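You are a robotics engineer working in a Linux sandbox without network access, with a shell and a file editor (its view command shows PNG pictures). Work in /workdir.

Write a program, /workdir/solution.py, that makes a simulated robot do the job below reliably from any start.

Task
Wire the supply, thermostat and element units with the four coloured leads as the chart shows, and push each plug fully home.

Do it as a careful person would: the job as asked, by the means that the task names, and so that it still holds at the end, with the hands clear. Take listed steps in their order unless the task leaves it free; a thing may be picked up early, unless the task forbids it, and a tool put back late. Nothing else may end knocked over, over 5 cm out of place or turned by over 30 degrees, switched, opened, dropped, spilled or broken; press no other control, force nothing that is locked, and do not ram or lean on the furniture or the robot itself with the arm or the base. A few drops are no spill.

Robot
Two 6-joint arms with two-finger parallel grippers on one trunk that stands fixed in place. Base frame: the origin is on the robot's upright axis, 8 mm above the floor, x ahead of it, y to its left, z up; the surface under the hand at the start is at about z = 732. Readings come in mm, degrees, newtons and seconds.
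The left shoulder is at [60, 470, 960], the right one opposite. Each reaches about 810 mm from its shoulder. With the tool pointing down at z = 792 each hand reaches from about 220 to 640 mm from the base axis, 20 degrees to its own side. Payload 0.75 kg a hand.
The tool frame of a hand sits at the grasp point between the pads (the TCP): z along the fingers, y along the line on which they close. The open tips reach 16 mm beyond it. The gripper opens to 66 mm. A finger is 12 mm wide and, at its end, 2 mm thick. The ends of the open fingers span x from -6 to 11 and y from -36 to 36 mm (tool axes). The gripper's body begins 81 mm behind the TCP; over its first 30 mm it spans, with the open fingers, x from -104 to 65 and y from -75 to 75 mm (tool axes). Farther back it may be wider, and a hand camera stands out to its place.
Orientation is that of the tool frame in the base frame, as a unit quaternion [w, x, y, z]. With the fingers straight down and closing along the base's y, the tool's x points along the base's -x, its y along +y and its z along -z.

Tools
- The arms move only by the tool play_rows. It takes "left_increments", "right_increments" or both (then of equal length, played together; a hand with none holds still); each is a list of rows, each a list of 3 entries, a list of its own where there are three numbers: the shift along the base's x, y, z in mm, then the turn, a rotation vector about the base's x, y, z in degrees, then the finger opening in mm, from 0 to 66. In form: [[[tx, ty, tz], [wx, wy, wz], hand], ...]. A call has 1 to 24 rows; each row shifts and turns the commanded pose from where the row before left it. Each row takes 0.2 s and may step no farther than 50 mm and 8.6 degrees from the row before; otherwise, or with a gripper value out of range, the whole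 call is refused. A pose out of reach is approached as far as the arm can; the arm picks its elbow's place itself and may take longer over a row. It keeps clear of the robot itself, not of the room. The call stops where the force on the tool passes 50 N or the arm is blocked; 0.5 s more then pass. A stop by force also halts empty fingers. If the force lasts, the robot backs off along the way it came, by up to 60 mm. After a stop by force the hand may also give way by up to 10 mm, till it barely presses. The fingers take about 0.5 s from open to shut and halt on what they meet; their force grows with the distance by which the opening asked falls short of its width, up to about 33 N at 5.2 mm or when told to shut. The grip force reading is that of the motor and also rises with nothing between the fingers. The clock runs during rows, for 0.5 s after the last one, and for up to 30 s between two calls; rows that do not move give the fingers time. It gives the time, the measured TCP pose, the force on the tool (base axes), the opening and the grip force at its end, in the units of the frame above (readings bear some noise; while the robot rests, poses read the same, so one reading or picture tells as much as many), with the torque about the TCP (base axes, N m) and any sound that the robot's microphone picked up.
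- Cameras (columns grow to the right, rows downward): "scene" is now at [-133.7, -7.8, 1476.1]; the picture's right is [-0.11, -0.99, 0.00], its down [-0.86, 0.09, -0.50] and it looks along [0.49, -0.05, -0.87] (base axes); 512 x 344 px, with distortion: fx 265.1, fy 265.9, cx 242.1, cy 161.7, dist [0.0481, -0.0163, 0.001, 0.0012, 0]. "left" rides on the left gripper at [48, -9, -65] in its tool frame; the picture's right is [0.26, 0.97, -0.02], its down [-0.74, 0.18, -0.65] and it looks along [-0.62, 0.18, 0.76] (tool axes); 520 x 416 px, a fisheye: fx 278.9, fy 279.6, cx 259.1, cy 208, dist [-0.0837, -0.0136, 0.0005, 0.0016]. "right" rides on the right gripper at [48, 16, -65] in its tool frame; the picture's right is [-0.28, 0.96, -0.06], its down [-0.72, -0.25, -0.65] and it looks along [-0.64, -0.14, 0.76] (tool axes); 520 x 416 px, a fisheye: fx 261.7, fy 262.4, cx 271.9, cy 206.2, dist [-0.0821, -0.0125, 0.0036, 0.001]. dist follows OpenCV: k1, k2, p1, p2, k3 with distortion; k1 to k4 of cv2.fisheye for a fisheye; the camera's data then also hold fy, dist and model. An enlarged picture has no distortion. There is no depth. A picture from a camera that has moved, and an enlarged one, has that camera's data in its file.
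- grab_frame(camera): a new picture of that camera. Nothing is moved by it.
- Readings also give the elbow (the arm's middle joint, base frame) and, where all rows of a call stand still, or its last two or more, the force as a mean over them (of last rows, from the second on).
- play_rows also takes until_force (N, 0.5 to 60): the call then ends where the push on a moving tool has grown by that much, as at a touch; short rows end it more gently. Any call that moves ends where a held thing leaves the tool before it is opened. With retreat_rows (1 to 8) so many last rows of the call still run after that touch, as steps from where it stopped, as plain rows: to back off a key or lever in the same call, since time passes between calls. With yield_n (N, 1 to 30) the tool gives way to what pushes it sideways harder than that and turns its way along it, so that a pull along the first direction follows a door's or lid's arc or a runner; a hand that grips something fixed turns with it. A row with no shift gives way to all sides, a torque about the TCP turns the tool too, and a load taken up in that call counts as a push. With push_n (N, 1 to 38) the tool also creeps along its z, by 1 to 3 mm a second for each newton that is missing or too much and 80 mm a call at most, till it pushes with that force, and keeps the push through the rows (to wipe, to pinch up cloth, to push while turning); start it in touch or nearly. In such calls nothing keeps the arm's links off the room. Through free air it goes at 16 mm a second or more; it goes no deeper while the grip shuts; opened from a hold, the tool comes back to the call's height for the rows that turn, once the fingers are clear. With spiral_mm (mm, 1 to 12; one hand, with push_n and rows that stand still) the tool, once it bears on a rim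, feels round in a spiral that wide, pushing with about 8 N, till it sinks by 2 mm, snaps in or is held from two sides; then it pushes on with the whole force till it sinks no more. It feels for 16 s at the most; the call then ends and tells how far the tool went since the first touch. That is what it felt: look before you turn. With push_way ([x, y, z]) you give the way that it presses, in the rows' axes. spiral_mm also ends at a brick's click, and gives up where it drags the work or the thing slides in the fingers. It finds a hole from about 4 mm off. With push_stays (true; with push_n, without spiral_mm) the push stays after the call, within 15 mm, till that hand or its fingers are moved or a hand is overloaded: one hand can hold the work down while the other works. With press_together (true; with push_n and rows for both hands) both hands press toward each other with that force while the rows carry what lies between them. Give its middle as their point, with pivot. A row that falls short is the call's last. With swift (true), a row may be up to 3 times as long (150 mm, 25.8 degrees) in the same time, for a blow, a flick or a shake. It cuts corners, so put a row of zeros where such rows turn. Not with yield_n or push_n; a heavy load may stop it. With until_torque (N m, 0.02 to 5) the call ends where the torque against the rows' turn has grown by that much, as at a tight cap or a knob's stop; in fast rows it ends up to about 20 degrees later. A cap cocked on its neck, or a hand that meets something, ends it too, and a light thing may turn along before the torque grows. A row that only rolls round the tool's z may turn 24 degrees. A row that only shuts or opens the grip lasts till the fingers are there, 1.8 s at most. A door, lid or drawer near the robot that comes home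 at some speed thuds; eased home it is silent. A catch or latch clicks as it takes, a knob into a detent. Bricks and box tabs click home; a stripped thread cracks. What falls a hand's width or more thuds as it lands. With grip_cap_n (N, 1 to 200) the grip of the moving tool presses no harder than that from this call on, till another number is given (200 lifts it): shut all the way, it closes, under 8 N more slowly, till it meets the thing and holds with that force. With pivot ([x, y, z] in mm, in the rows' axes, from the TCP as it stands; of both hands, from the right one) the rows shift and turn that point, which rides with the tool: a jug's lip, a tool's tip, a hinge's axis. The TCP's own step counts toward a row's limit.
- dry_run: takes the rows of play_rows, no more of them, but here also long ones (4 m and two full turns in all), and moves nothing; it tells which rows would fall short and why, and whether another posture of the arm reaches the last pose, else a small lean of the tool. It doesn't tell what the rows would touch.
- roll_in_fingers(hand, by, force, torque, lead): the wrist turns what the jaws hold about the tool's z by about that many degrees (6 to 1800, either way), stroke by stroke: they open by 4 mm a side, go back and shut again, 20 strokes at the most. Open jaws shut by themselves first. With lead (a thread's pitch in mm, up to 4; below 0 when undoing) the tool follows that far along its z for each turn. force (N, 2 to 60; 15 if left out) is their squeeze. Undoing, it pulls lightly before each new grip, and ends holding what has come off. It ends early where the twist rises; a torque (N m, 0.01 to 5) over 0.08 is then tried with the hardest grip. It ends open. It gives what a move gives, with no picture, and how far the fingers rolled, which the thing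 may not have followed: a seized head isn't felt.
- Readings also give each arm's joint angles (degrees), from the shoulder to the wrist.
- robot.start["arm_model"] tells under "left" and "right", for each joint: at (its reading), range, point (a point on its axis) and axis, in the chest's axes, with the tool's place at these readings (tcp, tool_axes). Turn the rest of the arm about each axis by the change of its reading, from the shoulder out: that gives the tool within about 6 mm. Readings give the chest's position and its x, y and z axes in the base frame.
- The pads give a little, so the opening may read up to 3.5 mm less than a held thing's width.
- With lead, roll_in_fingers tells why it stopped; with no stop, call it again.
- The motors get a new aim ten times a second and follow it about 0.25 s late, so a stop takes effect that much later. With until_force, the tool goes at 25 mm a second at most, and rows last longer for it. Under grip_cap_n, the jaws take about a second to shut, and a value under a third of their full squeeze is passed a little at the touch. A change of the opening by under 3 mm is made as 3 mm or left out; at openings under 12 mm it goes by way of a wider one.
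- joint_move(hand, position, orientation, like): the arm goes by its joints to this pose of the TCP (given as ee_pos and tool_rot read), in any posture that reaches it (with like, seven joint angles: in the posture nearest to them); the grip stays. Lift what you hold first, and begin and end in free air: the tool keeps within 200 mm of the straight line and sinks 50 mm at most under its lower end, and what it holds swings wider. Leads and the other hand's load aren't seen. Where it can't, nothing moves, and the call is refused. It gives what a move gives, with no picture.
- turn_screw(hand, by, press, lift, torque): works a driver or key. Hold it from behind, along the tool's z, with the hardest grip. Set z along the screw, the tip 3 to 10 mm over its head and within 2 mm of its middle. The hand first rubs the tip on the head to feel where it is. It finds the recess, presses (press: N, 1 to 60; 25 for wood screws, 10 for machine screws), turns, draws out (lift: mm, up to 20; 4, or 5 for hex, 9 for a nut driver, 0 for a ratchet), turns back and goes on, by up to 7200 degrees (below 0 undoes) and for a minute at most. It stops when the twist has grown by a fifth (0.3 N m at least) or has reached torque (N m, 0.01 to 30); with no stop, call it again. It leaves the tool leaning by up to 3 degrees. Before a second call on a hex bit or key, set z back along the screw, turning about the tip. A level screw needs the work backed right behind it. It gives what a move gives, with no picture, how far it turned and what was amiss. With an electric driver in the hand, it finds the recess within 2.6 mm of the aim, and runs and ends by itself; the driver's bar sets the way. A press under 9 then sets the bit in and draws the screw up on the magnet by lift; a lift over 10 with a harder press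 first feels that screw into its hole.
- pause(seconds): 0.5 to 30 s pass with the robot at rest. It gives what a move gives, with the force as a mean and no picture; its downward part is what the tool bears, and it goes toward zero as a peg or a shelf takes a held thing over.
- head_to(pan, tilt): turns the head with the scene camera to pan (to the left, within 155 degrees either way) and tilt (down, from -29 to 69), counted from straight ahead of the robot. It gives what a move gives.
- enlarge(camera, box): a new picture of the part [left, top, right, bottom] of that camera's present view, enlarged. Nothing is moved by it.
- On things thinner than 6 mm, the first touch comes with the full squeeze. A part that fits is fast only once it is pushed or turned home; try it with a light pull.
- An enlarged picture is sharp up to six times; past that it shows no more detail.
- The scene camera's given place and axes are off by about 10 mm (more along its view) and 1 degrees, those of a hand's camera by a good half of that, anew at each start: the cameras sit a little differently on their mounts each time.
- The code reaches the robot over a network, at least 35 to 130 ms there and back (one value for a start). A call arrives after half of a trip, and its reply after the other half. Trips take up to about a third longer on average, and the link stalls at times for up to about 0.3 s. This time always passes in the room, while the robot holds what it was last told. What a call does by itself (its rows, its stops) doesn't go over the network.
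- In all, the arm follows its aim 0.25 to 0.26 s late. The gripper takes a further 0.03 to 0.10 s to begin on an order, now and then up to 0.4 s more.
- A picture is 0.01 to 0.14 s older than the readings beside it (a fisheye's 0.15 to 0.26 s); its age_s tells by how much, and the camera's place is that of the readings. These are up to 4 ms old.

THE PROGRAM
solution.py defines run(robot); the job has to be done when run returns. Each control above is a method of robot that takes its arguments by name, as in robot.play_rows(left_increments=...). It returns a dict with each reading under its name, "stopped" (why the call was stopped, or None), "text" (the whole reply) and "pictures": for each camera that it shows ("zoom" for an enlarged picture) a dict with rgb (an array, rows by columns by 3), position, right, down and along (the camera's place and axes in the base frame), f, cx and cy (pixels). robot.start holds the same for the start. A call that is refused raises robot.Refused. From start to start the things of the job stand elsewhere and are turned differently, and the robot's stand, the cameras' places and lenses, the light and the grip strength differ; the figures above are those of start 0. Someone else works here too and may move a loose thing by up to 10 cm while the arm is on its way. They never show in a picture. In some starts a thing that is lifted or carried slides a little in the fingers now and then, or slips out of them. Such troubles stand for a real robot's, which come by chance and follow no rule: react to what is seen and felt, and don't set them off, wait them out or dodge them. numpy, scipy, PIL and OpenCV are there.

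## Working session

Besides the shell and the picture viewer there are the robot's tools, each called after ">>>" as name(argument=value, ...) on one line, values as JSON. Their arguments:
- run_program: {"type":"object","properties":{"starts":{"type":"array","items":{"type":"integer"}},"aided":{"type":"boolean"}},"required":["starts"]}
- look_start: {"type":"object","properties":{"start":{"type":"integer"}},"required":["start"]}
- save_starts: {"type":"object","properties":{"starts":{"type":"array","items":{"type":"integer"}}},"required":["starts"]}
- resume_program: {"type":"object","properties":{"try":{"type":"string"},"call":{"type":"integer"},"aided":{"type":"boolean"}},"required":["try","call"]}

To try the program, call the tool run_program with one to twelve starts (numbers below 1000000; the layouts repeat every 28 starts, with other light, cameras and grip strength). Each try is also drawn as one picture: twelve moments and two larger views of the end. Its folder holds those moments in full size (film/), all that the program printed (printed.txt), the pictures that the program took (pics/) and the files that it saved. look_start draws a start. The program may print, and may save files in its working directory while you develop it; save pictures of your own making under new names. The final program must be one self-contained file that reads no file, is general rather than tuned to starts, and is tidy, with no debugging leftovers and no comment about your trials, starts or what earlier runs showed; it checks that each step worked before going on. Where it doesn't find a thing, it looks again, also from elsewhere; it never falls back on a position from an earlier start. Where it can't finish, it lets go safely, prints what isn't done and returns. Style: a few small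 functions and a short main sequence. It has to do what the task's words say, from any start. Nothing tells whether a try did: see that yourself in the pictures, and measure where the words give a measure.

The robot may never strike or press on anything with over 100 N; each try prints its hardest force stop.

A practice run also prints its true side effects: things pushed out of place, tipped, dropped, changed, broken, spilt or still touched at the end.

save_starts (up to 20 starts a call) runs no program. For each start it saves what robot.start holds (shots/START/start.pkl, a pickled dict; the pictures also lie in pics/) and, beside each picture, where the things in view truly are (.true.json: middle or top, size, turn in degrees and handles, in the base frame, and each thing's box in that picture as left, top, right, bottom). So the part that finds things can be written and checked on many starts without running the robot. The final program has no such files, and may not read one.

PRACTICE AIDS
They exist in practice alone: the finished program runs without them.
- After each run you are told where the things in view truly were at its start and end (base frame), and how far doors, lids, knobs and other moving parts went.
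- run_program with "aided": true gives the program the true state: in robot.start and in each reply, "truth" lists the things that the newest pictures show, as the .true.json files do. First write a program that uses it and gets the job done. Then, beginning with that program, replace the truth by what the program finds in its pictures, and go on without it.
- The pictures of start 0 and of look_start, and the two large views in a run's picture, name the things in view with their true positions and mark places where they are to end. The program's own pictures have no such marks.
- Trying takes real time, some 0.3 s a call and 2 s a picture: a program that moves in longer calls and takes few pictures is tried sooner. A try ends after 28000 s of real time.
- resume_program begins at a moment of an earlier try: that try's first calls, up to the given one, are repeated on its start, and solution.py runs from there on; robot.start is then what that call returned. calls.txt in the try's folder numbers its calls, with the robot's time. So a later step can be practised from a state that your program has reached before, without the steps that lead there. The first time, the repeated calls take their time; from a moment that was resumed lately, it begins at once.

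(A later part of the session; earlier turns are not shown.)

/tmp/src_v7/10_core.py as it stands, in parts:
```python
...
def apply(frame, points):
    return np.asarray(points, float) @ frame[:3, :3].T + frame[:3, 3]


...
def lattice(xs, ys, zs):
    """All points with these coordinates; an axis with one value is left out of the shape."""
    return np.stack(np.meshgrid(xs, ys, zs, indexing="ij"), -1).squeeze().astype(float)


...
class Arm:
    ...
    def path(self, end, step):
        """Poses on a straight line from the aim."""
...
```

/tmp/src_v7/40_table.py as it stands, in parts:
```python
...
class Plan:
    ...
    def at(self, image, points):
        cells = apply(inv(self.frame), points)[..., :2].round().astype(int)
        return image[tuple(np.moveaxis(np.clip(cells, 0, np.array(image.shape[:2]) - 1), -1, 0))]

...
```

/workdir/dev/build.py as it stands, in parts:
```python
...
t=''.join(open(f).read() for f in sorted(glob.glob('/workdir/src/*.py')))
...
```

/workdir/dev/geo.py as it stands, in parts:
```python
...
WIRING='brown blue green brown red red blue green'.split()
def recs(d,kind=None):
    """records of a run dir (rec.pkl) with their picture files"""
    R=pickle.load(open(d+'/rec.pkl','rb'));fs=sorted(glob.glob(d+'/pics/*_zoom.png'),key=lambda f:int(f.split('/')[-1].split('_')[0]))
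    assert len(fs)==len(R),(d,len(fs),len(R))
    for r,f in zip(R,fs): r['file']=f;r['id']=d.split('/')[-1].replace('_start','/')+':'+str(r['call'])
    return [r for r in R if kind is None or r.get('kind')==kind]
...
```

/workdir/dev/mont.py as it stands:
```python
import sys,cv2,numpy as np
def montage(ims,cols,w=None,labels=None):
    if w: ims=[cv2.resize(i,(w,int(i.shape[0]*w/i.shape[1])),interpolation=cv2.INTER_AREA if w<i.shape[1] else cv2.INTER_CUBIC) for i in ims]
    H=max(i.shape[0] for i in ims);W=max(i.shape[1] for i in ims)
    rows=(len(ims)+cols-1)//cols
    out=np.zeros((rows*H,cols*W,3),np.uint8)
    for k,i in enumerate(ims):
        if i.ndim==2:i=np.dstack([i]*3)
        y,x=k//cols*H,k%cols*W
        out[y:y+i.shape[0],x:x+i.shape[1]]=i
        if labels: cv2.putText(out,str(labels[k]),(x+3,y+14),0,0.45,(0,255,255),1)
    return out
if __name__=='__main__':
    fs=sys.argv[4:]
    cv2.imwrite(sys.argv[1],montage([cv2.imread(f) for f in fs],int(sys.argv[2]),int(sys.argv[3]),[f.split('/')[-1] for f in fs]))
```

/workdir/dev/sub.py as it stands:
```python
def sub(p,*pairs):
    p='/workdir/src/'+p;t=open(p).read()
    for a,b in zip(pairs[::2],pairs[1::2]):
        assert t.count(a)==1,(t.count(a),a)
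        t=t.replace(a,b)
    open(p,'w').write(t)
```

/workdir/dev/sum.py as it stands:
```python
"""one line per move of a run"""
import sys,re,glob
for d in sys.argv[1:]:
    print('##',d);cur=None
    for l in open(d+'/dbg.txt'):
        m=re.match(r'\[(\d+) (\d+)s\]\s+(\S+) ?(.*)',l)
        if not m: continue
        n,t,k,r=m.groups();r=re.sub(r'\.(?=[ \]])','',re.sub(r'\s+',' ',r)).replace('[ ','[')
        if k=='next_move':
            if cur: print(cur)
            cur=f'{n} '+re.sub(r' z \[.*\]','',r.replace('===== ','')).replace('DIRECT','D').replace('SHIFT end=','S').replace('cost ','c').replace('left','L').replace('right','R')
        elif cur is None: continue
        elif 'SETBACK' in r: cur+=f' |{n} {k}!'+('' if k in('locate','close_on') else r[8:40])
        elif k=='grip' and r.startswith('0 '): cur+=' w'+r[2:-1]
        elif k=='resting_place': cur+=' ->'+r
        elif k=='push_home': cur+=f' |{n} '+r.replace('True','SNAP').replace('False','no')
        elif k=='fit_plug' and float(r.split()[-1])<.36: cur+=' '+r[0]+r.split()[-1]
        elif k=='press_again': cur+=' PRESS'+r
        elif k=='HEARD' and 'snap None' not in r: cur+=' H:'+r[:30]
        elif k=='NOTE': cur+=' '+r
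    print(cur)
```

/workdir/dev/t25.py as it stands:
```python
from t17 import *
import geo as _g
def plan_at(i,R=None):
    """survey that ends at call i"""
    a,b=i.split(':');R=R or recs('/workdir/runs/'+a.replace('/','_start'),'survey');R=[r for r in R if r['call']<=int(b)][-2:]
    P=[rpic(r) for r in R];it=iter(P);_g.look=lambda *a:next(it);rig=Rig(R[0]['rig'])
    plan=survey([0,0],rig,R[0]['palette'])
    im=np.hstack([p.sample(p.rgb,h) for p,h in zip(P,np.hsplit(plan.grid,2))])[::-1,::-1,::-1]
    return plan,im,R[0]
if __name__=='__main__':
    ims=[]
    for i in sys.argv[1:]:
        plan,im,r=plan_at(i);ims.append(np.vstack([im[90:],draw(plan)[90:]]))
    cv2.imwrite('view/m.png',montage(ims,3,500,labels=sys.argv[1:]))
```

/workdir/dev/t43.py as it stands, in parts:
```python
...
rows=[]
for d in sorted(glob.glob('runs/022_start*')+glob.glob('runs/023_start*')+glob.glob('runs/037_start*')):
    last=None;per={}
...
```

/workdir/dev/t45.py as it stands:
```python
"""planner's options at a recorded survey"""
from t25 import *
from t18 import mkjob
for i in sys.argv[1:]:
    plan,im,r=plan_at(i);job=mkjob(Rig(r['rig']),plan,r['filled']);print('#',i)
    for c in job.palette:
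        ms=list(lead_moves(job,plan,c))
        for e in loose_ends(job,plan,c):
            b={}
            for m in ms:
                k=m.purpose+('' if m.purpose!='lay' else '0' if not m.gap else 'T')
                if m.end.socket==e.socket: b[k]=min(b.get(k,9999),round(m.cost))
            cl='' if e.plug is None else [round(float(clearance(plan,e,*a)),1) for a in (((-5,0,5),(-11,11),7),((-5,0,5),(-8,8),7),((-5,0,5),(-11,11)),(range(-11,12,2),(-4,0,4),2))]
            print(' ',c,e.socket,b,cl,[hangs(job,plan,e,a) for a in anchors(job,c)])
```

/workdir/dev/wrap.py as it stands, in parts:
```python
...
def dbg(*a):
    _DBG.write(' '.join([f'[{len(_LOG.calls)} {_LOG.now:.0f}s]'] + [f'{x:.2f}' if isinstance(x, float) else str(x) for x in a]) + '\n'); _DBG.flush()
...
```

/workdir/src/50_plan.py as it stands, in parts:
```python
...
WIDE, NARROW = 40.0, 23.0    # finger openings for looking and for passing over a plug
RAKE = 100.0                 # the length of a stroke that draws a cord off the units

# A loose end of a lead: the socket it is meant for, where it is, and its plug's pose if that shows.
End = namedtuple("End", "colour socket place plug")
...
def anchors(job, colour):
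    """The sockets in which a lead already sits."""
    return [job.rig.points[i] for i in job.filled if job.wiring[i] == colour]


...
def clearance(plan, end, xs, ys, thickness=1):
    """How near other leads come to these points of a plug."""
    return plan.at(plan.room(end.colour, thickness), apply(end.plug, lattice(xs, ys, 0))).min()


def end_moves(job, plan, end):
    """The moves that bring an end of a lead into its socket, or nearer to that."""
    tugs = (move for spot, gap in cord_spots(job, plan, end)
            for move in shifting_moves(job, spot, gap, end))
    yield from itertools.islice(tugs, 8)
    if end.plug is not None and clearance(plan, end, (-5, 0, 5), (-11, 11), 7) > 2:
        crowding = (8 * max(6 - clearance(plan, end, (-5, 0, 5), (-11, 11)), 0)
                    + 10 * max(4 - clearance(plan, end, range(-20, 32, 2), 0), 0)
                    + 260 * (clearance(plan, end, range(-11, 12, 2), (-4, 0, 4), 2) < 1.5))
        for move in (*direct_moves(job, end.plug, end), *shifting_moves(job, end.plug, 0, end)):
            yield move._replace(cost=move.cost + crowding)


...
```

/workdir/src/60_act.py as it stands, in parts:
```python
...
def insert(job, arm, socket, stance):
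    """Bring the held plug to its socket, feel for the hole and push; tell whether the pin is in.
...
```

```bash
cd /workdir && sed -n 160,195p src/10_core.py; cat dev/hooks.py; python3 dev/sum.py runs/050_start141 runs/050_start159 runs/050_start140
```

```text
def frame_pixels(camera, points):
    """Where points lie in a camera's whole, distorted view."""
    local, lens = apply(inv(camera.eye()), np.reshape(points, (-1, 3))), camera.lens
    aside = norm(local[:, :2], axis=1, keepdims=True) + 1e-9
    angle = np.minimum(np.arctan2(aside, local[:, 2:]), 0.95)
    radius = angle if lens.get("model") == "fisheye" else np.tan(angle)
    radius = radius * (1 + lens.get("dist", [0])[0] * radius ** 2)
    return local[:, :2] / aside * radius * lens["f"] + (lens["cx"], lens["cy"])


def look(camera, points):
    """A picture enlarged on these points."""
    pixels, size = frame_pixels(camera, points), np.array(camera.lens["rgb"].shape[1::-1])
    low = np.clip(pixels.min(0), 0, size - 30)
    high = np.clip(pixels.max(0), low + 30, size)
    reply = camera.robot.enlarge(camera=camera.name, box=[int(v) for v in (*low, *high)])
    return Picture(reply["pictures"]["zoom"], camera)


# ---------------------------------------------------------------- arms

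class Arm:
    """An arm and its camera; its errors are six joint offsets and the camera's place."""
    spread = np.array([0.7, 0.7, 0.7, 2.5, 2.5, 2.5, 5, 5, 5, 0.5, 0.5, 0.5])

    def __init__(self, robot, name):
        self.robot, self.name, self.reply = robot, name, robot.start
        self.side = 1 if name == "left" else -1
        self.shoulder = np.add(robot.start["arm_model"][name]["point"][1],
                               robot.start["chest position"])
        self.rest = shift(270, 335 * self.side, 980) @ hand_pose(0, 0)
        self.lens = robot.grab_frame(camera=name)["pictures"][name]
        self.mount = inv(self.reading()) @ camera_pose(self.lens)
        self.errors, self.miss, self.opening = np.zeros(12), np.zeros(3), 66.0
        self.aim, self.trim, self.origin = self.reading(), np.zeros(3), self.reading()

def _hook(name, show, before=None):
    f = globals()[name]
    def g(*a, **k):
        if before: before(*a, **k)
        t = _tm.process_time()
        try: r = f(*a, **k)
        except Setback as e: dbg(name, 'SETBACK', e); raise
        m = show(r, *a, **k)
        if m: dbg(name, *m)
        return r
    globals()[name] = g
_sp = lambda F: np.r_[F[:3, 3], heading(F[:, 0])].round()
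_hook('calibrate', lambda r, head, arms: (r.values, *[c.errors for c in [head] + arms], *[a.mount[:3, 3] for a in arms]))
_hook('learn_palette', lambda r, c: [(k, round(float(abs(v)), 2), round(float(np.angle(v, True)))) for k, v in r.items()])
_hook('next_move', lambda m, job, plan: ('===== NONE',) if m is None else ('=====', m.end.colour, m.end.socket, m.arm.name, 'DIRECT' if m.purpose == 'plug' else f'SHIFT end={999 if m.purpose == "rake" else m.gap}' + '?' * (m.end.plug is None), _sp(m.spot), 'z', m.stance[:3, 2], 'cost %.0f' % m.cost))
_hook('resting_place', lambda r, *a: (_sp(r),))
_hook('locate', lambda r, job, m: (difference(inv(m.spot) @ r, pose()),))
_hook('fit_plug', lambda r, p, shade, guess, *a: (p.camera.name, difference(inv(guess) @ r[0], pose()), float(r[1])))
_hook('close_on', lambda r, job, arm, tool, o: (difference(arm.tool(), tool), r))
_hook('push_home', lambda r, job, arm, s, goal: (r[0], (arm.tool() - goal)[:3] @ np.r_[np.add(PAD, 30 * job.rig.way @ goal[:3, :3]), 1] @ job.rig.frame[:3, :3]))
_hook('press_again', lambda r, job, s, p: (s,))
_hook('carry', lambda r, job, arm, goal: (arm.value('width'), arm.value('mean force')))
_adv = Arm.advance
def _advance(self, goal, way, push=0.0):
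    _adv(self, goal, way, push)
    dbg('   adv', push, difference(self.tool(), goal), self.value('ft_force'), self.reply.get('heard', ''))
Arm.advance = _advance
_grip = Arm.grip
def _g(self, o):
    w = _grip(self, o); dbg('   grip', o, w); return w
Arm.grip = _g
_play = Arm.play
def _p(self, poses):
    try: _play(self, poses)
    finally:
        if self.reply.get('heard') or self.reply['stopped']: dbg('  HEARD', self.reply.get('heard'), self.reply['stopped'])
Arm.play = _p
# ---- dataset of pictures with their inputs
_REC = []; _CTX = {}
_look = look
def look(camera, points):
    p = _look(camera, points)
    _REC.append(dict(call=len(_LOG.calls), cam=camera.name, pose=p.pose, focus=p.focus, centre=p.centre, tool=camera.tool() if camera.name != 'scene' else None, **_CTX))
    return p
def _ctx(name, info):
    f = globals()[name]
    def g(*a, **k):
        old = dict(_CTX); _CTX.update(info(*a, **k), kind=name)
        try: return f(*a, **k)
        finally: _CTX.clear(); _CTX.update(old)
    globals()[name] = g
_J = {}
def _job(job):
    _J['job'] = job
    return dict(rig=job.rig.values, palette=job.palette, filled=set(job.filled))
_ctx('locate', lambda job, m, *a: dict(_job(job), spot=m.spot, end=m.gap, socket=m.end.socket, stance=m.stance))
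_ctx('held_stance', lambda job, arm, colour, stance, *a: dict(_job(job), colour=colour, stance=stance, width=arm.value('width')))
_ctx('check_sockets', _job)
_ctx('survey', lambda head, rig, *a: _job(_J['job']) if _J else dict(rig=rig.values, palette=None, filled=set()))
_STATES = {}
def _state(job):
    _STATES[len(_LOG.calls)] = dict(rig=job.rig.values.tolist(), head=job.head.errors.tolist(), wiring=job.wiring, palette={k: complex(v) for k, v in job.palette.items()}, filled=sorted(map(int, job.filled)), home=sorted(map(int, job.home)), arms=[(a.errors.tolist(), a.aim.tolist(), float(a.opening), a.shoulder.tolist()) for a in job.arms])
_hook('check_sockets', lambda r, job: None, _state)
_run2 = run
def run(robot):
    try: _run2(robot)
    finally:
        if 'recfile' not in getattr(robot, '__dict__', {}): _pk.dump(_STATES, open('states.pkl', 'wb'))
        _pk.dump(_REC, open(getattr(robot, '__dict__', {}).get('recfile') or 'rec.pkl', 'wb'))
## runs/050_start141
77 brown 0 R S0 [442 31 745 75] c200 w12.0 ->[371 34 745 58]
98 green 2 L S38 [478 196 745 98] c233 w2.2 ->[397 160 745 58]
119 green 7 R D [422 -252 745 -85] c433 w12.0 |154 SNAP [0.84 0.42 -0.66]
162 green 2 L D [399 160 745 85] c0 w11.9 |195 SNAP [-0.32 0.38 0.13]
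204 brown 0 L D [371 28 745 60] c526 w11.9 H:None stopped in row 10 (left h |218 carry!stopped in row 10 (left hand): t
227 brown 0 L D [397 99 745 25] c452 w11.9 |260 SNAP [0.58 -0.23 -0.08]
269 brown 3 L S38 [340 -99 745 -80] c178 w2.2 ->[329 -32 745 -62]
292 brown 3 R D [344 -62 745 -65] c0 w11.9 |328 SNAP [0.52 0.48 -0.48]
338 red 5 R D [322 -124 745 -65] c557 w11.9 |365 no [-14.77 2.37 -2.74] |379 no [-13.59 0.26 -0.14] |401 SNAP [-0.08 -0.18 0.45]
411 red 4 R D [308 44 745 90] c0 w11.9 |447 SNAP [0.43 0.87 -0.47]
457 blue 6 R S38 [248 -282 745 -91] c858 w2.4 ->[319 -267 745 -92]
481 blue 6 R D [305 -297 745 -125] c605 w12.0 |508 no [-13.87 -0.4 -2.77] |530 SNAP [0.67 -0.7 0.07]
540 blue 1 R S38? [248 -195 745 178] c187 w1.5
568 blue 1 L S62 [263 -102 745 -126] c223 w1.7 ->[319 -51 745 -122] s0.35
592 blue 1 L D [259 -100 745 -120] c117 w11.9 |625 SNAP [0.61 0.05 0.65]
## runs/050_start159
83 green 2 L S38 [495 178 740 88] c212 w3.0 ->[349 61 740 62]
104 green 7 R D [462 -284 740 -105] c469 w12.8 w12.8 |149 SNAP [0.1 0.65 0.01]
157 green 2 L D [338 144 740 105] c0 w12.2 |192 SNAP [0.99 0.58 -0.59]
201 brown 0 L D [421 221 740 120] c500 w12.2 |240 SNAP [1.45 0.01 -1.3 ]
249 brown 3 R D [400 -151 740 -90] c16 w12.4 |286 SNAP [1.25 -0.17 -0.73]
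296 blue 6 R D [288 -224 740 -40] c611 w12.2 |333 SNAP [-0.52 -0.45 0.16]
343 blue 1 L D [315 165 740 75] c0 w12.4 |370 no [-14.5 -0.54 -1.59] |393 SNAP [0.39 0.06 0.78]
403 red 4 L D [370 200 740 130] c693 w14.2 w13.6 |439 no [-17.05 -4.31 -0.74] |453 no [-15.39 -2.79 -1.33] H:None stopped in row 1 (left ha |477 no [-3.19 -0.13 0.72] w17.2 |504 SNAP [1.23 -0.2 -1.4 ] PRESS4
514 red 5 R D [398 -160 740 -85] c0 w12.2 |549 SNAP [0.97 0.03 -0.41]
## runs/050_start140
81 brown 3 R S50 [500 -178 739 -42] c202 w2.5 ->[403 -179 739 -26]
102 red 5 L D [474 38 739 -65] c413 w13.7 w13.3 |138 no [-19.54 -3.59 -1.23] |152 no [-15.24 0.31 -2 ] |166 no [-15.87 -1.49 1.88] |180 no [-15.57 -0.01 0.71] |194 no [-15.34 -0.71 -2.44] |208 no [-14.91 -1.81 -3.45] |222 no [-14.55 -2.73 -1.53] |236 no [-14.54 -3.53 0.27] |251 no [-13.87 -2.33 1.85] |266 no [-14.04 -0.72 1.77] |290 SNAP [2.56 1.07 0.35]
298 red 4 L D [398 181 739 85] c8 w12.8 |333 SNAP [-0.01 -0.16 -0.2 ]
342 brown 0 L D [392 97 739 40] c439 w12.8 |377 SNAP [0.4 -0.44 -0.51]
387 brown 3 L D [382 -47 739 -75] c68 w14.4 w2.1
417 brown 3 L D [382 -50 739 -85] c158 w12.8 l0.33 |444 no [-21.86 -4 -2.15] ->[316 -10 739 -116] H:None stopped in row 2 (left ha
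464 brown 3 L D [340 -5 739 -80] c12 w12.8 |493 no [-13.3 -1.68 -0.48] |514 SNAP [2.76 0.25 -0.1 ]
524 green 7 R D [293 -184 739 -110] c553 w12.8 |557 SNAP [0.04 0.56 -0.45]
567 green 2 L D [359 242 739 90] c0 w12.8 |600 SNAP [0.53 -0.46 0.23]
610 blue 1 L D [255 344 739 125] c668 w12.9 |637 no [-14.94 -1.27 -0.41] |658 SNAP [0.37 0.2 -0 ]
668 blue 6 L S38? [256 204 739 -170] c187 w1.2
696 blue 6 L S0 [289 195 739 105] c214 w12.8 ->[307 130 739 94] s0.30 w15.0 |747 no [1.89 0.92 -0.03] PRESS3 s0.32 w13.0 |783 no [5.39 -0.39 -1.26] PRESS3 w13.2 |820 no [3 0.63 -0.77] PRESS3 s0.27
830 blue 6 R D [308 121 739 140] c30 w13.0 |865 SNAP [1.22 0.38 -1.18]
875 brown 3 L S38? [461 85 739 3] c218 w2.5 ->[324 171 739 -25] H:None stopped in row 7 (left ha |887 carry!stopped in row 7 (left hand): th
897 brown 3 L S74? [422 93 739 -13] c276 w0.0 ->[377 295 739 -59] H:None stopped in row 3 (left ha |910 carry!stopped in row 3 (left hand): th
919 brown 3 L S110? [390 125 739 -37] c340 w1.6 ->[355 314 739 -58] H:None stopped in row 6 (left ha |933 carry!stopped in row 6 (left hand): th
942 brown 3 L S146? [375 139 739 -50] c398 w1.3 ->[318 271 739 -71] H:None stopped in row 6 (left ha |956 carry!stopped in row 6 (left hand): th
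966 brown 3 L S122? [401 121 739 -27] c530 w1.1 ->[318 271 739 -71] H:None stopped in row 4 (left ha |980 carry!stopped in row 4 (left hand): th
989 brown 3 L S146? [376 137 739 -50] c588 w0.8 ->[318 271 739 -71] H:None stopped in row 5 (left ha |1003 carry!stopped in row 5 (left hand): th
1013 brown 3 L S98? [406 116 739 -20] c598 w0.0 ->[377 295 739 -59]
1037 brown 3 L S122? [382 121 739 -33] c656 w1.6 ->[355 314 739 -57] H:None stopped in row 6 (left ha |1051 carry!stopped in row 6 (left hand): th
1061 brown 3 L S999? [516 136 739 4] c727 w0.0
1121 brown 3 R S999? [525 -9 739 4] c794 H:None stopped in row 3 (right h |1124 close_on!
1133 brown 3 L S122? [383 116 739 -33] c880 w1.2 ->[377 295 739 -59] H:None stopped in row 6 (left ha |1147 carry!stopped in row 6 (left hand): th
1156 brown 3 L S158? [376 137 739 -55] c944 w0.0 ->[317 291 739 -71] H:None stopped in row 6 (left ha |1170 carry!stopped in row 6 (left hand): th
1179 brown 3 L S98? [406 116 739 -28] c948 w0.0 ->[377 295 739 -59]
1203 brown 3 L S122? [385 123 739 -33] c1116 w0.0 ->[319 251 739 -69]
1227 brown 3 L S74? [431 102 739 -11] c906 w1.6 ->[377 295 739 -59] H:None stopped in row 4 (left ha |1240 carry!stopped in row 4 (left hand): th H:pop None
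1250 brown 3 L D [483 80 739 -10] c48 l0.31 w17.1 w12.8 ->[347 133 739 4] s0.35
1288 brown 3 L D [385 201 739 55] c0 w13.0 |1315 no [-17.08 -0.84 -0.27] |1336 SNAP [1.55 0.47 -0.4 ] s0.34
```

```bash
cd /workdir && python3 dev/sum.py runs/041_start83 runs/042_start105 | grep -n "stopped\|##"; python3 dev/t45.py 050/141:204 050/159:403 050/140:387; python3 dev/t25.py 050/141:204 050/159:403 050/140:387
```

```text
1:## runs/041_start83
12:402 brown 3 L D [373 -109 735 -90] c64 w12.6 H:None stopped in row 13 (left h |415 carry!stopped in row 13 (left hand): t
18:## runs/042_start105
24:357 brown 3 L D [355 -119 740 -85] c68 w12.8 H:None stopped in row 9 (left ha |371 carry!stopped in row 9 (left hand): th
# 050/141:204
  red 4 {'layT': 872, 'plug': 674, 'lay0': 833} [63.7, 64.9, 62.1, 60.7] []
  red 5 {'layT': 731, 'plug': 858, 'lay0': 1012} [68.8, 70.4, 7.0, 0.0] []
  brown 0 {'layT': 686, 'plug': 526, 'lay0': 691} [136.0, 137.6, 0.0, 2.2] []
  brown 3 {'layT': 828, 'plug': 648, 'lay0': 809} [102.0, 105.0, 84.5, 87.6] []
  blue 1 {'layT': 914}  []
  blue 6 {'layT': 857} [98.0, 101.0, 93.1, 96.7] []
# 050/159:403
  red 4 {'layT': 828, 'plug': 693, 'lay0': 836} [165.1, 166.5, 73.1, 68.7] []
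  red 5 {'layT': 755, 'lay0': 742} [14.2, 16.0, 11.0, 8.0] []
# 050/140:387
  brown 3 {'layT': 196, 'plug': 68, 'lay0': 227} [25.8, 24.8, 0.0, 2.0] [False]
  green 2 {'layT': 732, 'plug': 559, 'lay0': 713} [91.9, 94.3, 38.3, 43.1] []
  green 7 {'layT': 720, 'plug': 562, 'lay0': 734} [66.5, 68.7, 64.3, 66.9] []
  blue 1 {'layT': 835, 'plug': 664, 'lay0': 816} [103.8, 105.6, 102.2, 99.9] []
  blue 6 {'layT': 836} [63.5, 65.3, 47.6, 54.6] []
```

View /workdir/view/m.png

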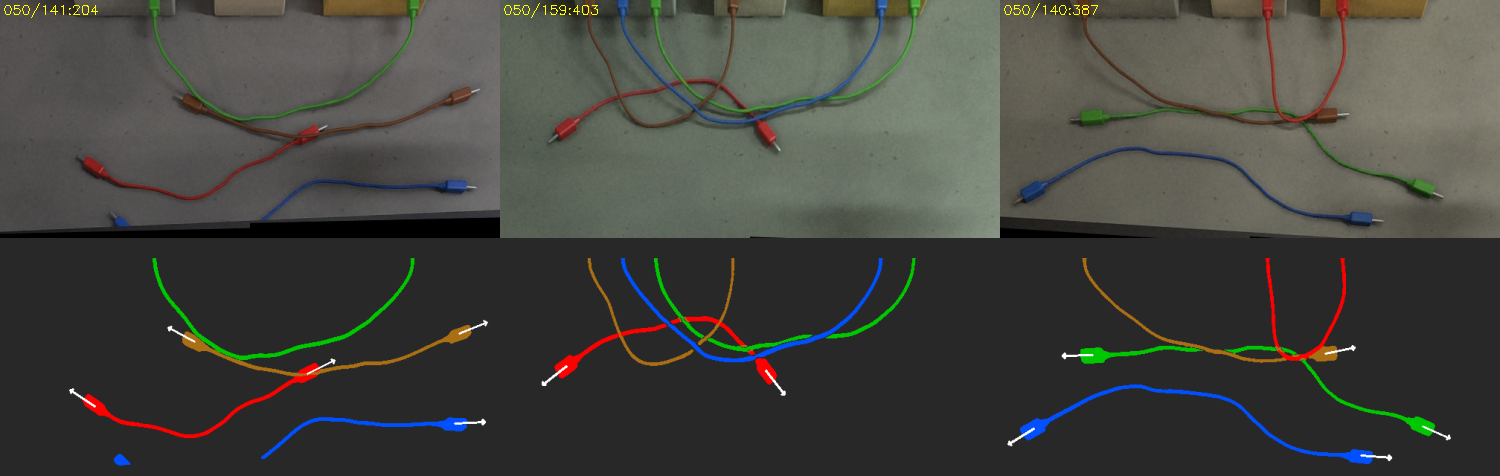

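```bash
cd /workdir && cat dev/t18.py | head -30; cat dev/geo.py | head -60; grep -n "=====" runs/050_start141/dbg.txt | head -5
```

```text
"""offline planner on the 28 layouts"""
from t36 import *
def arm(n):
    a=Arm.__new__(Arm);a.name=n;a.side=1 if n=='left' else -1;a.shoulder=np.array([60,470*a.side,960.]);a.errors=np.zeros(12);a.mount=shift(50,-12*a.side,-65);return a
def mkjob(rig,plan,filled=()):
    job=Job.__new__(Job);job.rig=rig;job.arms=[arm('left'),arm('right')];job.palette=plan.palette
    job.wiring=WIRING;job.filled=set(filled);job.tried=[];return job
def show(job,plan):
    out=[];im=draw(plan)[::-1,::-1].copy();px=lambda p:tuple(int(v) for v in apply(inv(plan.frame),p)[1::-1].round())
    ms=[m for c in job.palette for m in lead_moves(job,plan,c)]
    for so in set(range(8))-job.filled:
        m=min([m for m in ms if m.end.socket==so],key=lambda m:m.cost,default=None)
        if m is None: out.append((9999,f'{so}:NONE'));continue
        r=''
        if m.purpose=='lay':
            R=resting_place(job,plan,m);r='!' if R is m.spot else ''
            cv2.arrowedLine(im,px(m.spot[:3,3]),px(R[:3,3]),(0,255,255),2);cv2.line(im,px(R[:3,3]),px(apply(R,(m.gap+25,0,0))),(255,0,255),2)
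        out.append((m.cost,f"{so}:{m.arm.name[0]}{'' if m.purpose=='plug' else m.purpose[0].upper()+'%d/'%m.gap}{m.cost:.0f}{r}"))
    return [o[1] for o in sorted(out)],im[::-1,::-1].copy()
if __name__=='__main__':
    ims=[]
    for s,(rig,plan) in enumerate(layouts()):
        t=time.time();job=mkjob(rig,plan);out,im=show(job,plan);ims.append(im)
        print(s,*out,round(time.time()-t,1),*['noview' for a in job.arms if not a.reaches(rig.frame@shift(-215,185*a.side,330)@hand_pose(0,4))])
    cv2.imwrite('view/m.png',montage(ims,5,300,labels=range(28)))
import pickle,numpy as np,cv2,sys,glob
sys.path.insert(0,'/workdir/dev')
from mont import montage
np.set_printoptions(precision=2,suppress=True,linewidth=200)
for f in sorted(glob.glob('/workdir/src/*.py')): exec(compile(open(f).read(),f,'exec'))
def pic(d):
    p=Picture.__new__(Picture);p.rgb,p.focus,p.centre,p.pose=d['rgb'],d['focus'],d['centre'],d['pose'];p.d=d;return p
def geo(s,run='010'):
    r,P=pickle.load(open(f'/workdir/runs/{run}_start{s}/geo.pkl','rb'));return Rig(r),[pic(d) for d in P]
WIRING='brown blue green brown red red blue green'.split()
def recs(d,kind=None):
    """records of a run dir (rec.pkl) with their picture files"""
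    R=pickle.load(open(d+'/rec.pkl','rb'));fs=sorted(glob.glob(d+'/pics/*_zoom.png'),key=lambda f:int(f.split('/')[-1].split('_')[0]))
    assert len(fs)==len(R),(d,len(fs),len(R))
    for r,f in zip(R,fs): r['file']=f;r['id']=d.split('/')[-1].replace('_start','/')+':'+str(r['call'])
    return [r for r in R if kind is None or r.get('kind')==kind]
def rpic(r): return pic(dict(r,rgb=cv2.imread(r['file'])[:,:,::-1].copy()))
def rec(i):
    a,b=i.split(':');return [r for r in recs('/workdir/runs/'+a.replace('/','_start')) if r['call']==int(b)][0]
def overlay(p,plug,scale,k=1.0):
    im=np.clip(p.rgb[:,:,::-1]*(220/np.percentile(p.rgb,99)),0,255).astype(np.uint8);im=cv2.resize(im,None,fx=k,fy=k,interpolation=cv2.INTER_CUBIC)
    I=lambda q:tuple(int(v) for v in (q+.5)*k)
    for q in p.project(apply(plug,outline(p,plug,scale)[0])): cv2.circle(im,I(q),1,(255,255,255),-1)
    cv2.polylines(im,[np.int32([I(q) for q in p.project(apply(plug,(2*RING+(31,0,0))*scale))])],True,(255,255,0),1)
    c=p.project(apply(plug,lattice((-28,34),(-10,10),(-9,9)).reshape(-1,3)))*k;h=np.ptp(c,axis=0).max()
    return cv2.getRectSubPix(im,(int(h),int(h)),tuple(map(float,(c.max(0)+c.min(0))/2)))
def run_info(d):
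    import re
    st,c=pickle.load(open(d+'/calls.pkl','rb'));t=open(d+'/dbg.txt').read()
    v=[np.array(x.split(),float) for x in re.findall(r'\[([^\]]*)\]',re.search(r'calibrate (.*)',t).group(1))]
    err=dict(left=v[2],right=v[3]);sh={n:np.add(st['arm_model'][n]['point'][1],st['chest position']) for n in err}
    def tool(call,n):
        r=c[call-1][2];T=pose(r[n+'_ee_pos'],Rotation.from_quat(np.roll(r[n+'_tool_rot'],-1)).as_matrix())
        return forward(sh[n],inverse(sh[n],T)+err[n][:6])[0]
    return c,t,tool
def held_set(pattern):
    """held records with the tool track of the following approach, in the socket's frame"""
    import re
    out=[]
    for d in sorted(glob.glob(pattern)):
        c,t,tool=run_info(d);P=[(int(a),b=='True',np.array(x.split(),float)) for a,b,x in re.findall(r'\[(\d+) \d+s\] push_home (True|False) \[([^\]]*)',t)]
        for r in recs(d,'held_stance'):
            nx=[p for p in P if p[0]>r['call']][:1];r['track']=None
            if nx and all(x[0]=='play_rows' for x in c[r['call']:nx[0][0]]):
                rig=Rig(r['rig']);T=[tool(k,r['cam']) for k in range(r['call']+1,nx[0][0]+1)]
                s=norm(rig.points-T[-1][:3,3],axis=1).argmin();r['track']=[inv(rig.socket(s))@x for x in T];r['ok']=nx[0][2][0]>-9;r['snap']=nx[0][1]
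            out.append(r)
    return out
3:[77 90s] next_move ===== brown 0 right SHIFT end=0 [442.  31. 745.  75.] z [ 0.45 -0.23 -0.86] cost 200
17:[98 122s] next_move ===== green 2 left SHIFT end=38 [478. 196. 745.  98.] z [-0.39 -0.23 -0.89] cost 233
30:[119 154s] next_move ===== green 7 right DIRECT [ 422. -252.  745.  -85.] z [ 0.45  0.23 -0.86] cost 433
65:[162 201s] next_move ===== green 2 left DIRECT [399. 160. 745.  85.] z [ 0.45  0.   -0.89] cost 0
100:[204 248s] next_move ===== brown 0 left DIRECT [371.  28. 745.  60.] z [ 0.36  0.   -0.93] cost 526
```

```bash
cd /workdir && cat > dev/t51.py <<'E'
"""plug grips vs. nearness of plugged cords"""
from t25 import *
import re
for d in sorted(glob.glob('runs/04[12]_start*')+glob.glob('runs/050_start*')+glob.glob('runs/037_start*')):
    try: R=recs(d)
    except Exception as e: print(d,e);continue
    S=[r for r in R if r.get('kind')=='survey'];t=open(d+'/dbg.txt').read()
    blocks=re.split(r'(?=\[\d+ \d+s\] next_move)',t)[1:]
    for b in blocks:
        call=int(b[1:].split()[0]);L=[r for r in R if r.get('kind')=='locate' and call<r['call']<call+6]
        if not L or L[0]['end'] or not L[0]['filled']: continue
        r=L[0];col=WIRING[r['socket']];anch={WIRING[i] for i in r['filled']}-{col}
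        if not anch: continue
        i=d.split('/')[-1].replace('_start','/')+':'+str(call)
        plan,im,_=plan_at(i,S)
        m=cv2.medianBlur(np.uint8(sum(plan.masks[c] for c in anch)==0),5);room=cv2.distanceTransform(m,cv2.DIST_L2,5)
        c=plan.at(room,apply(r['spot'],lattice((-5,0,5),(-11,11),0))).min()
        if c<9 or 'stopped' in b: print(i,col,round(float(c),1),re.findall(r'close_on \[[^\]]*\] ([\d.]+)',b),'STOP' if 'stopped' in b else '',b.count('push_home'),'SETBACK' in b,flush=True)
E
timeout 560 python3 dev/t51.py
```

```text
037/31:208 red 1.4 ['13.22']  0 False
037/46:361 red 2.2 ['12.70']  1 False
041/57:831 blue 36.6 ['13.06', '15.31'] STOP 2 False
041/66:508 brown 3.2 ['12.95']  1 False
041/67:236 brown 0.0 ['12.81']  1 False
041/67:569 red 1.0 ['13.02']  3 False
041/72:240 green 0.0 ['13.03']  2 False
041/72:300 red 3.0 ['12.82']  1 False
041/75:239 brown 1.0 ['12.72']  3 False
041/75:442 red 8.2 ['12.93']  1 False
041/83:402 brown 0.0 ['12.98'] STOP 0 True
041/83:491 blue 2.2 ['12.98']  1 False
042/101:539 brown 5.6 ['14.05', '13.00']  3 False
042/105:357 brown 0.0 ['13.52'] STOP 0 True
042/105:381 brown 1.4 ['12.88']  1 False
042/106:261 green 2.2 ['13.18']  1 False
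042/107:358 green 2.0 ['13.00']  1 False
042/110:234 green 8.0 ['12.92']  1 False
050/140:387 brown 0.0 ['14.50', '2.11']  0 False
050/140:417 brown 0.0 ['12.89'] STOP 1 False
050/140:1250 brown 0.0 ['17.22', '12.89']  0 False
050/141:204 brown 0.0 ['12.72'] STOP 0 True
050/151:249 brown 0.0 ['12.70']  1 False
050/151:438 red 4.4 ['12.70']  2 False
050/154:233 brown 7.0 ['12.89']  1 False
050/158:510 brown 8.8 ['12.70']  1 False
050/159:403 red 73.1 ['15.05', '14.42', '18.23'] STOP 4 False
```

```bash
cd /workdir && python3 - <<'E'
import sys;sys.path.insert(0,'dev')
from sub import sub
sub('50_plan.py','''def end_moves(job, plan, end):
''','''def crowding(job, plan, end):
    """The cost of gripping a plug among other cords; most of all if one lies across it, or if
    one that is plugged in could catch on a finger."""
    fingers = apply(end.plug, lattice(*FINGER_PLACES, 0))
    snared = any(plan.at(cv2.medianBlur(mask, 5), fingers).any() and anchors(job, colour)
                 for colour, mask in plan.masks.items() if colour != end.colour)
    covered = clearance(plan, end, range(-11, 12, 2), (-4, 0, 4), 2) < 1.5
    return (260 * (snared or covered) + 8 * max(6 - clearance(plan, end, *FINGER_PLACES), 0)
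            + 10 * max(4 - clearance(plan, end, range(-20, 32, 2), 0), 0))


def end_moves(job, plan, end):
''','''    if end.plug is not None and clearance(plan, end, (-5, 0, 5), (-11, 11), 7) > 2:
        crowding = (8 * max(6 - clearance(plan, end, (-5, 0, 5), (-11, 11)), 0)
                    + 10 * max(4 - clearance(plan, end, range(-20, 32, 2), 0), 0)
                    + 260 * (clearance(plan, end, range(-11, 12, 2), (-4, 0, 4), 2) < 1.5))
''','''    if end.plug is not None and clearance(plan, end, *FINGER_PLACES, 7) > 2:
''','move.cost + crowding)','move.cost + crowding(job, plan, end))',
'''RAKE = 100.0  ''','''FINGER_PLACES = ((-5, 0, 5), (-11, 11))   # along and across a plug, where the fingers come down
RAKE = 100.0  ''')
E
python3 - <<'E'
p='/workdir/src/50_plan.py';t=open(p).read()
old=t[t.index('PAD = '):t.index('# A loose end of a lead')]
new='''PAD = (3.0, 0.0, 12.5)                    # the point between the fingertips that meets a plug's axis
FINGER_PLACES = ((-5, 0, 5), (-11, 11))   # where the fingers come down, along and across a plug
WIDE, NARROW = 40.0, 23.0                 # finger openings for looking and for passing over a plug
RAKE = 100.0                              # the length of a stroke that draws a cord off the units

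'''
new=new.replace("the point between the fingertips that meets a plug's axis","the point between the fingers that meets a plug's axis")
open(p,'w').write(t.replace(old,new))
E
awk 'length>100' src/*.py; python3 dev/t45.py 050/141:204 050/140:387 041/83:402 042/105:357 | grep "#\|brown"; python3 dev/build.py; rm -rf /tmp/src_v8; cp -r src /tmp/src_v8
```

```text
# 050/141:204
  brown 0 {'layT': 686, 'plug': 786, 'lay0': 951} [136.0, 137.6, 0.0, 2.2] []
  brown 3 {'layT': 828, 'plug': 648, 'lay0': 809} [102.0, 105.0, 84.5, 87.6] []
# 050/140:387
  brown 3 {'layT': 196, 'plug': 328, 'lay0': 487} [25.8, 24.8, 0.0, 2.0] [False]
# 041/83:402
  brown 3 {'layT': 220, 'plug': 324, 'lay0': 467} [5.0, 8.0, 0.0, 5.0] [False]
# 042/105:357
  brown 3 {'layT': 238, 'plug': 328, 'lay0': 479} [5.0, 7.6, 0.0, 4.0] [False]
1416 lines
```

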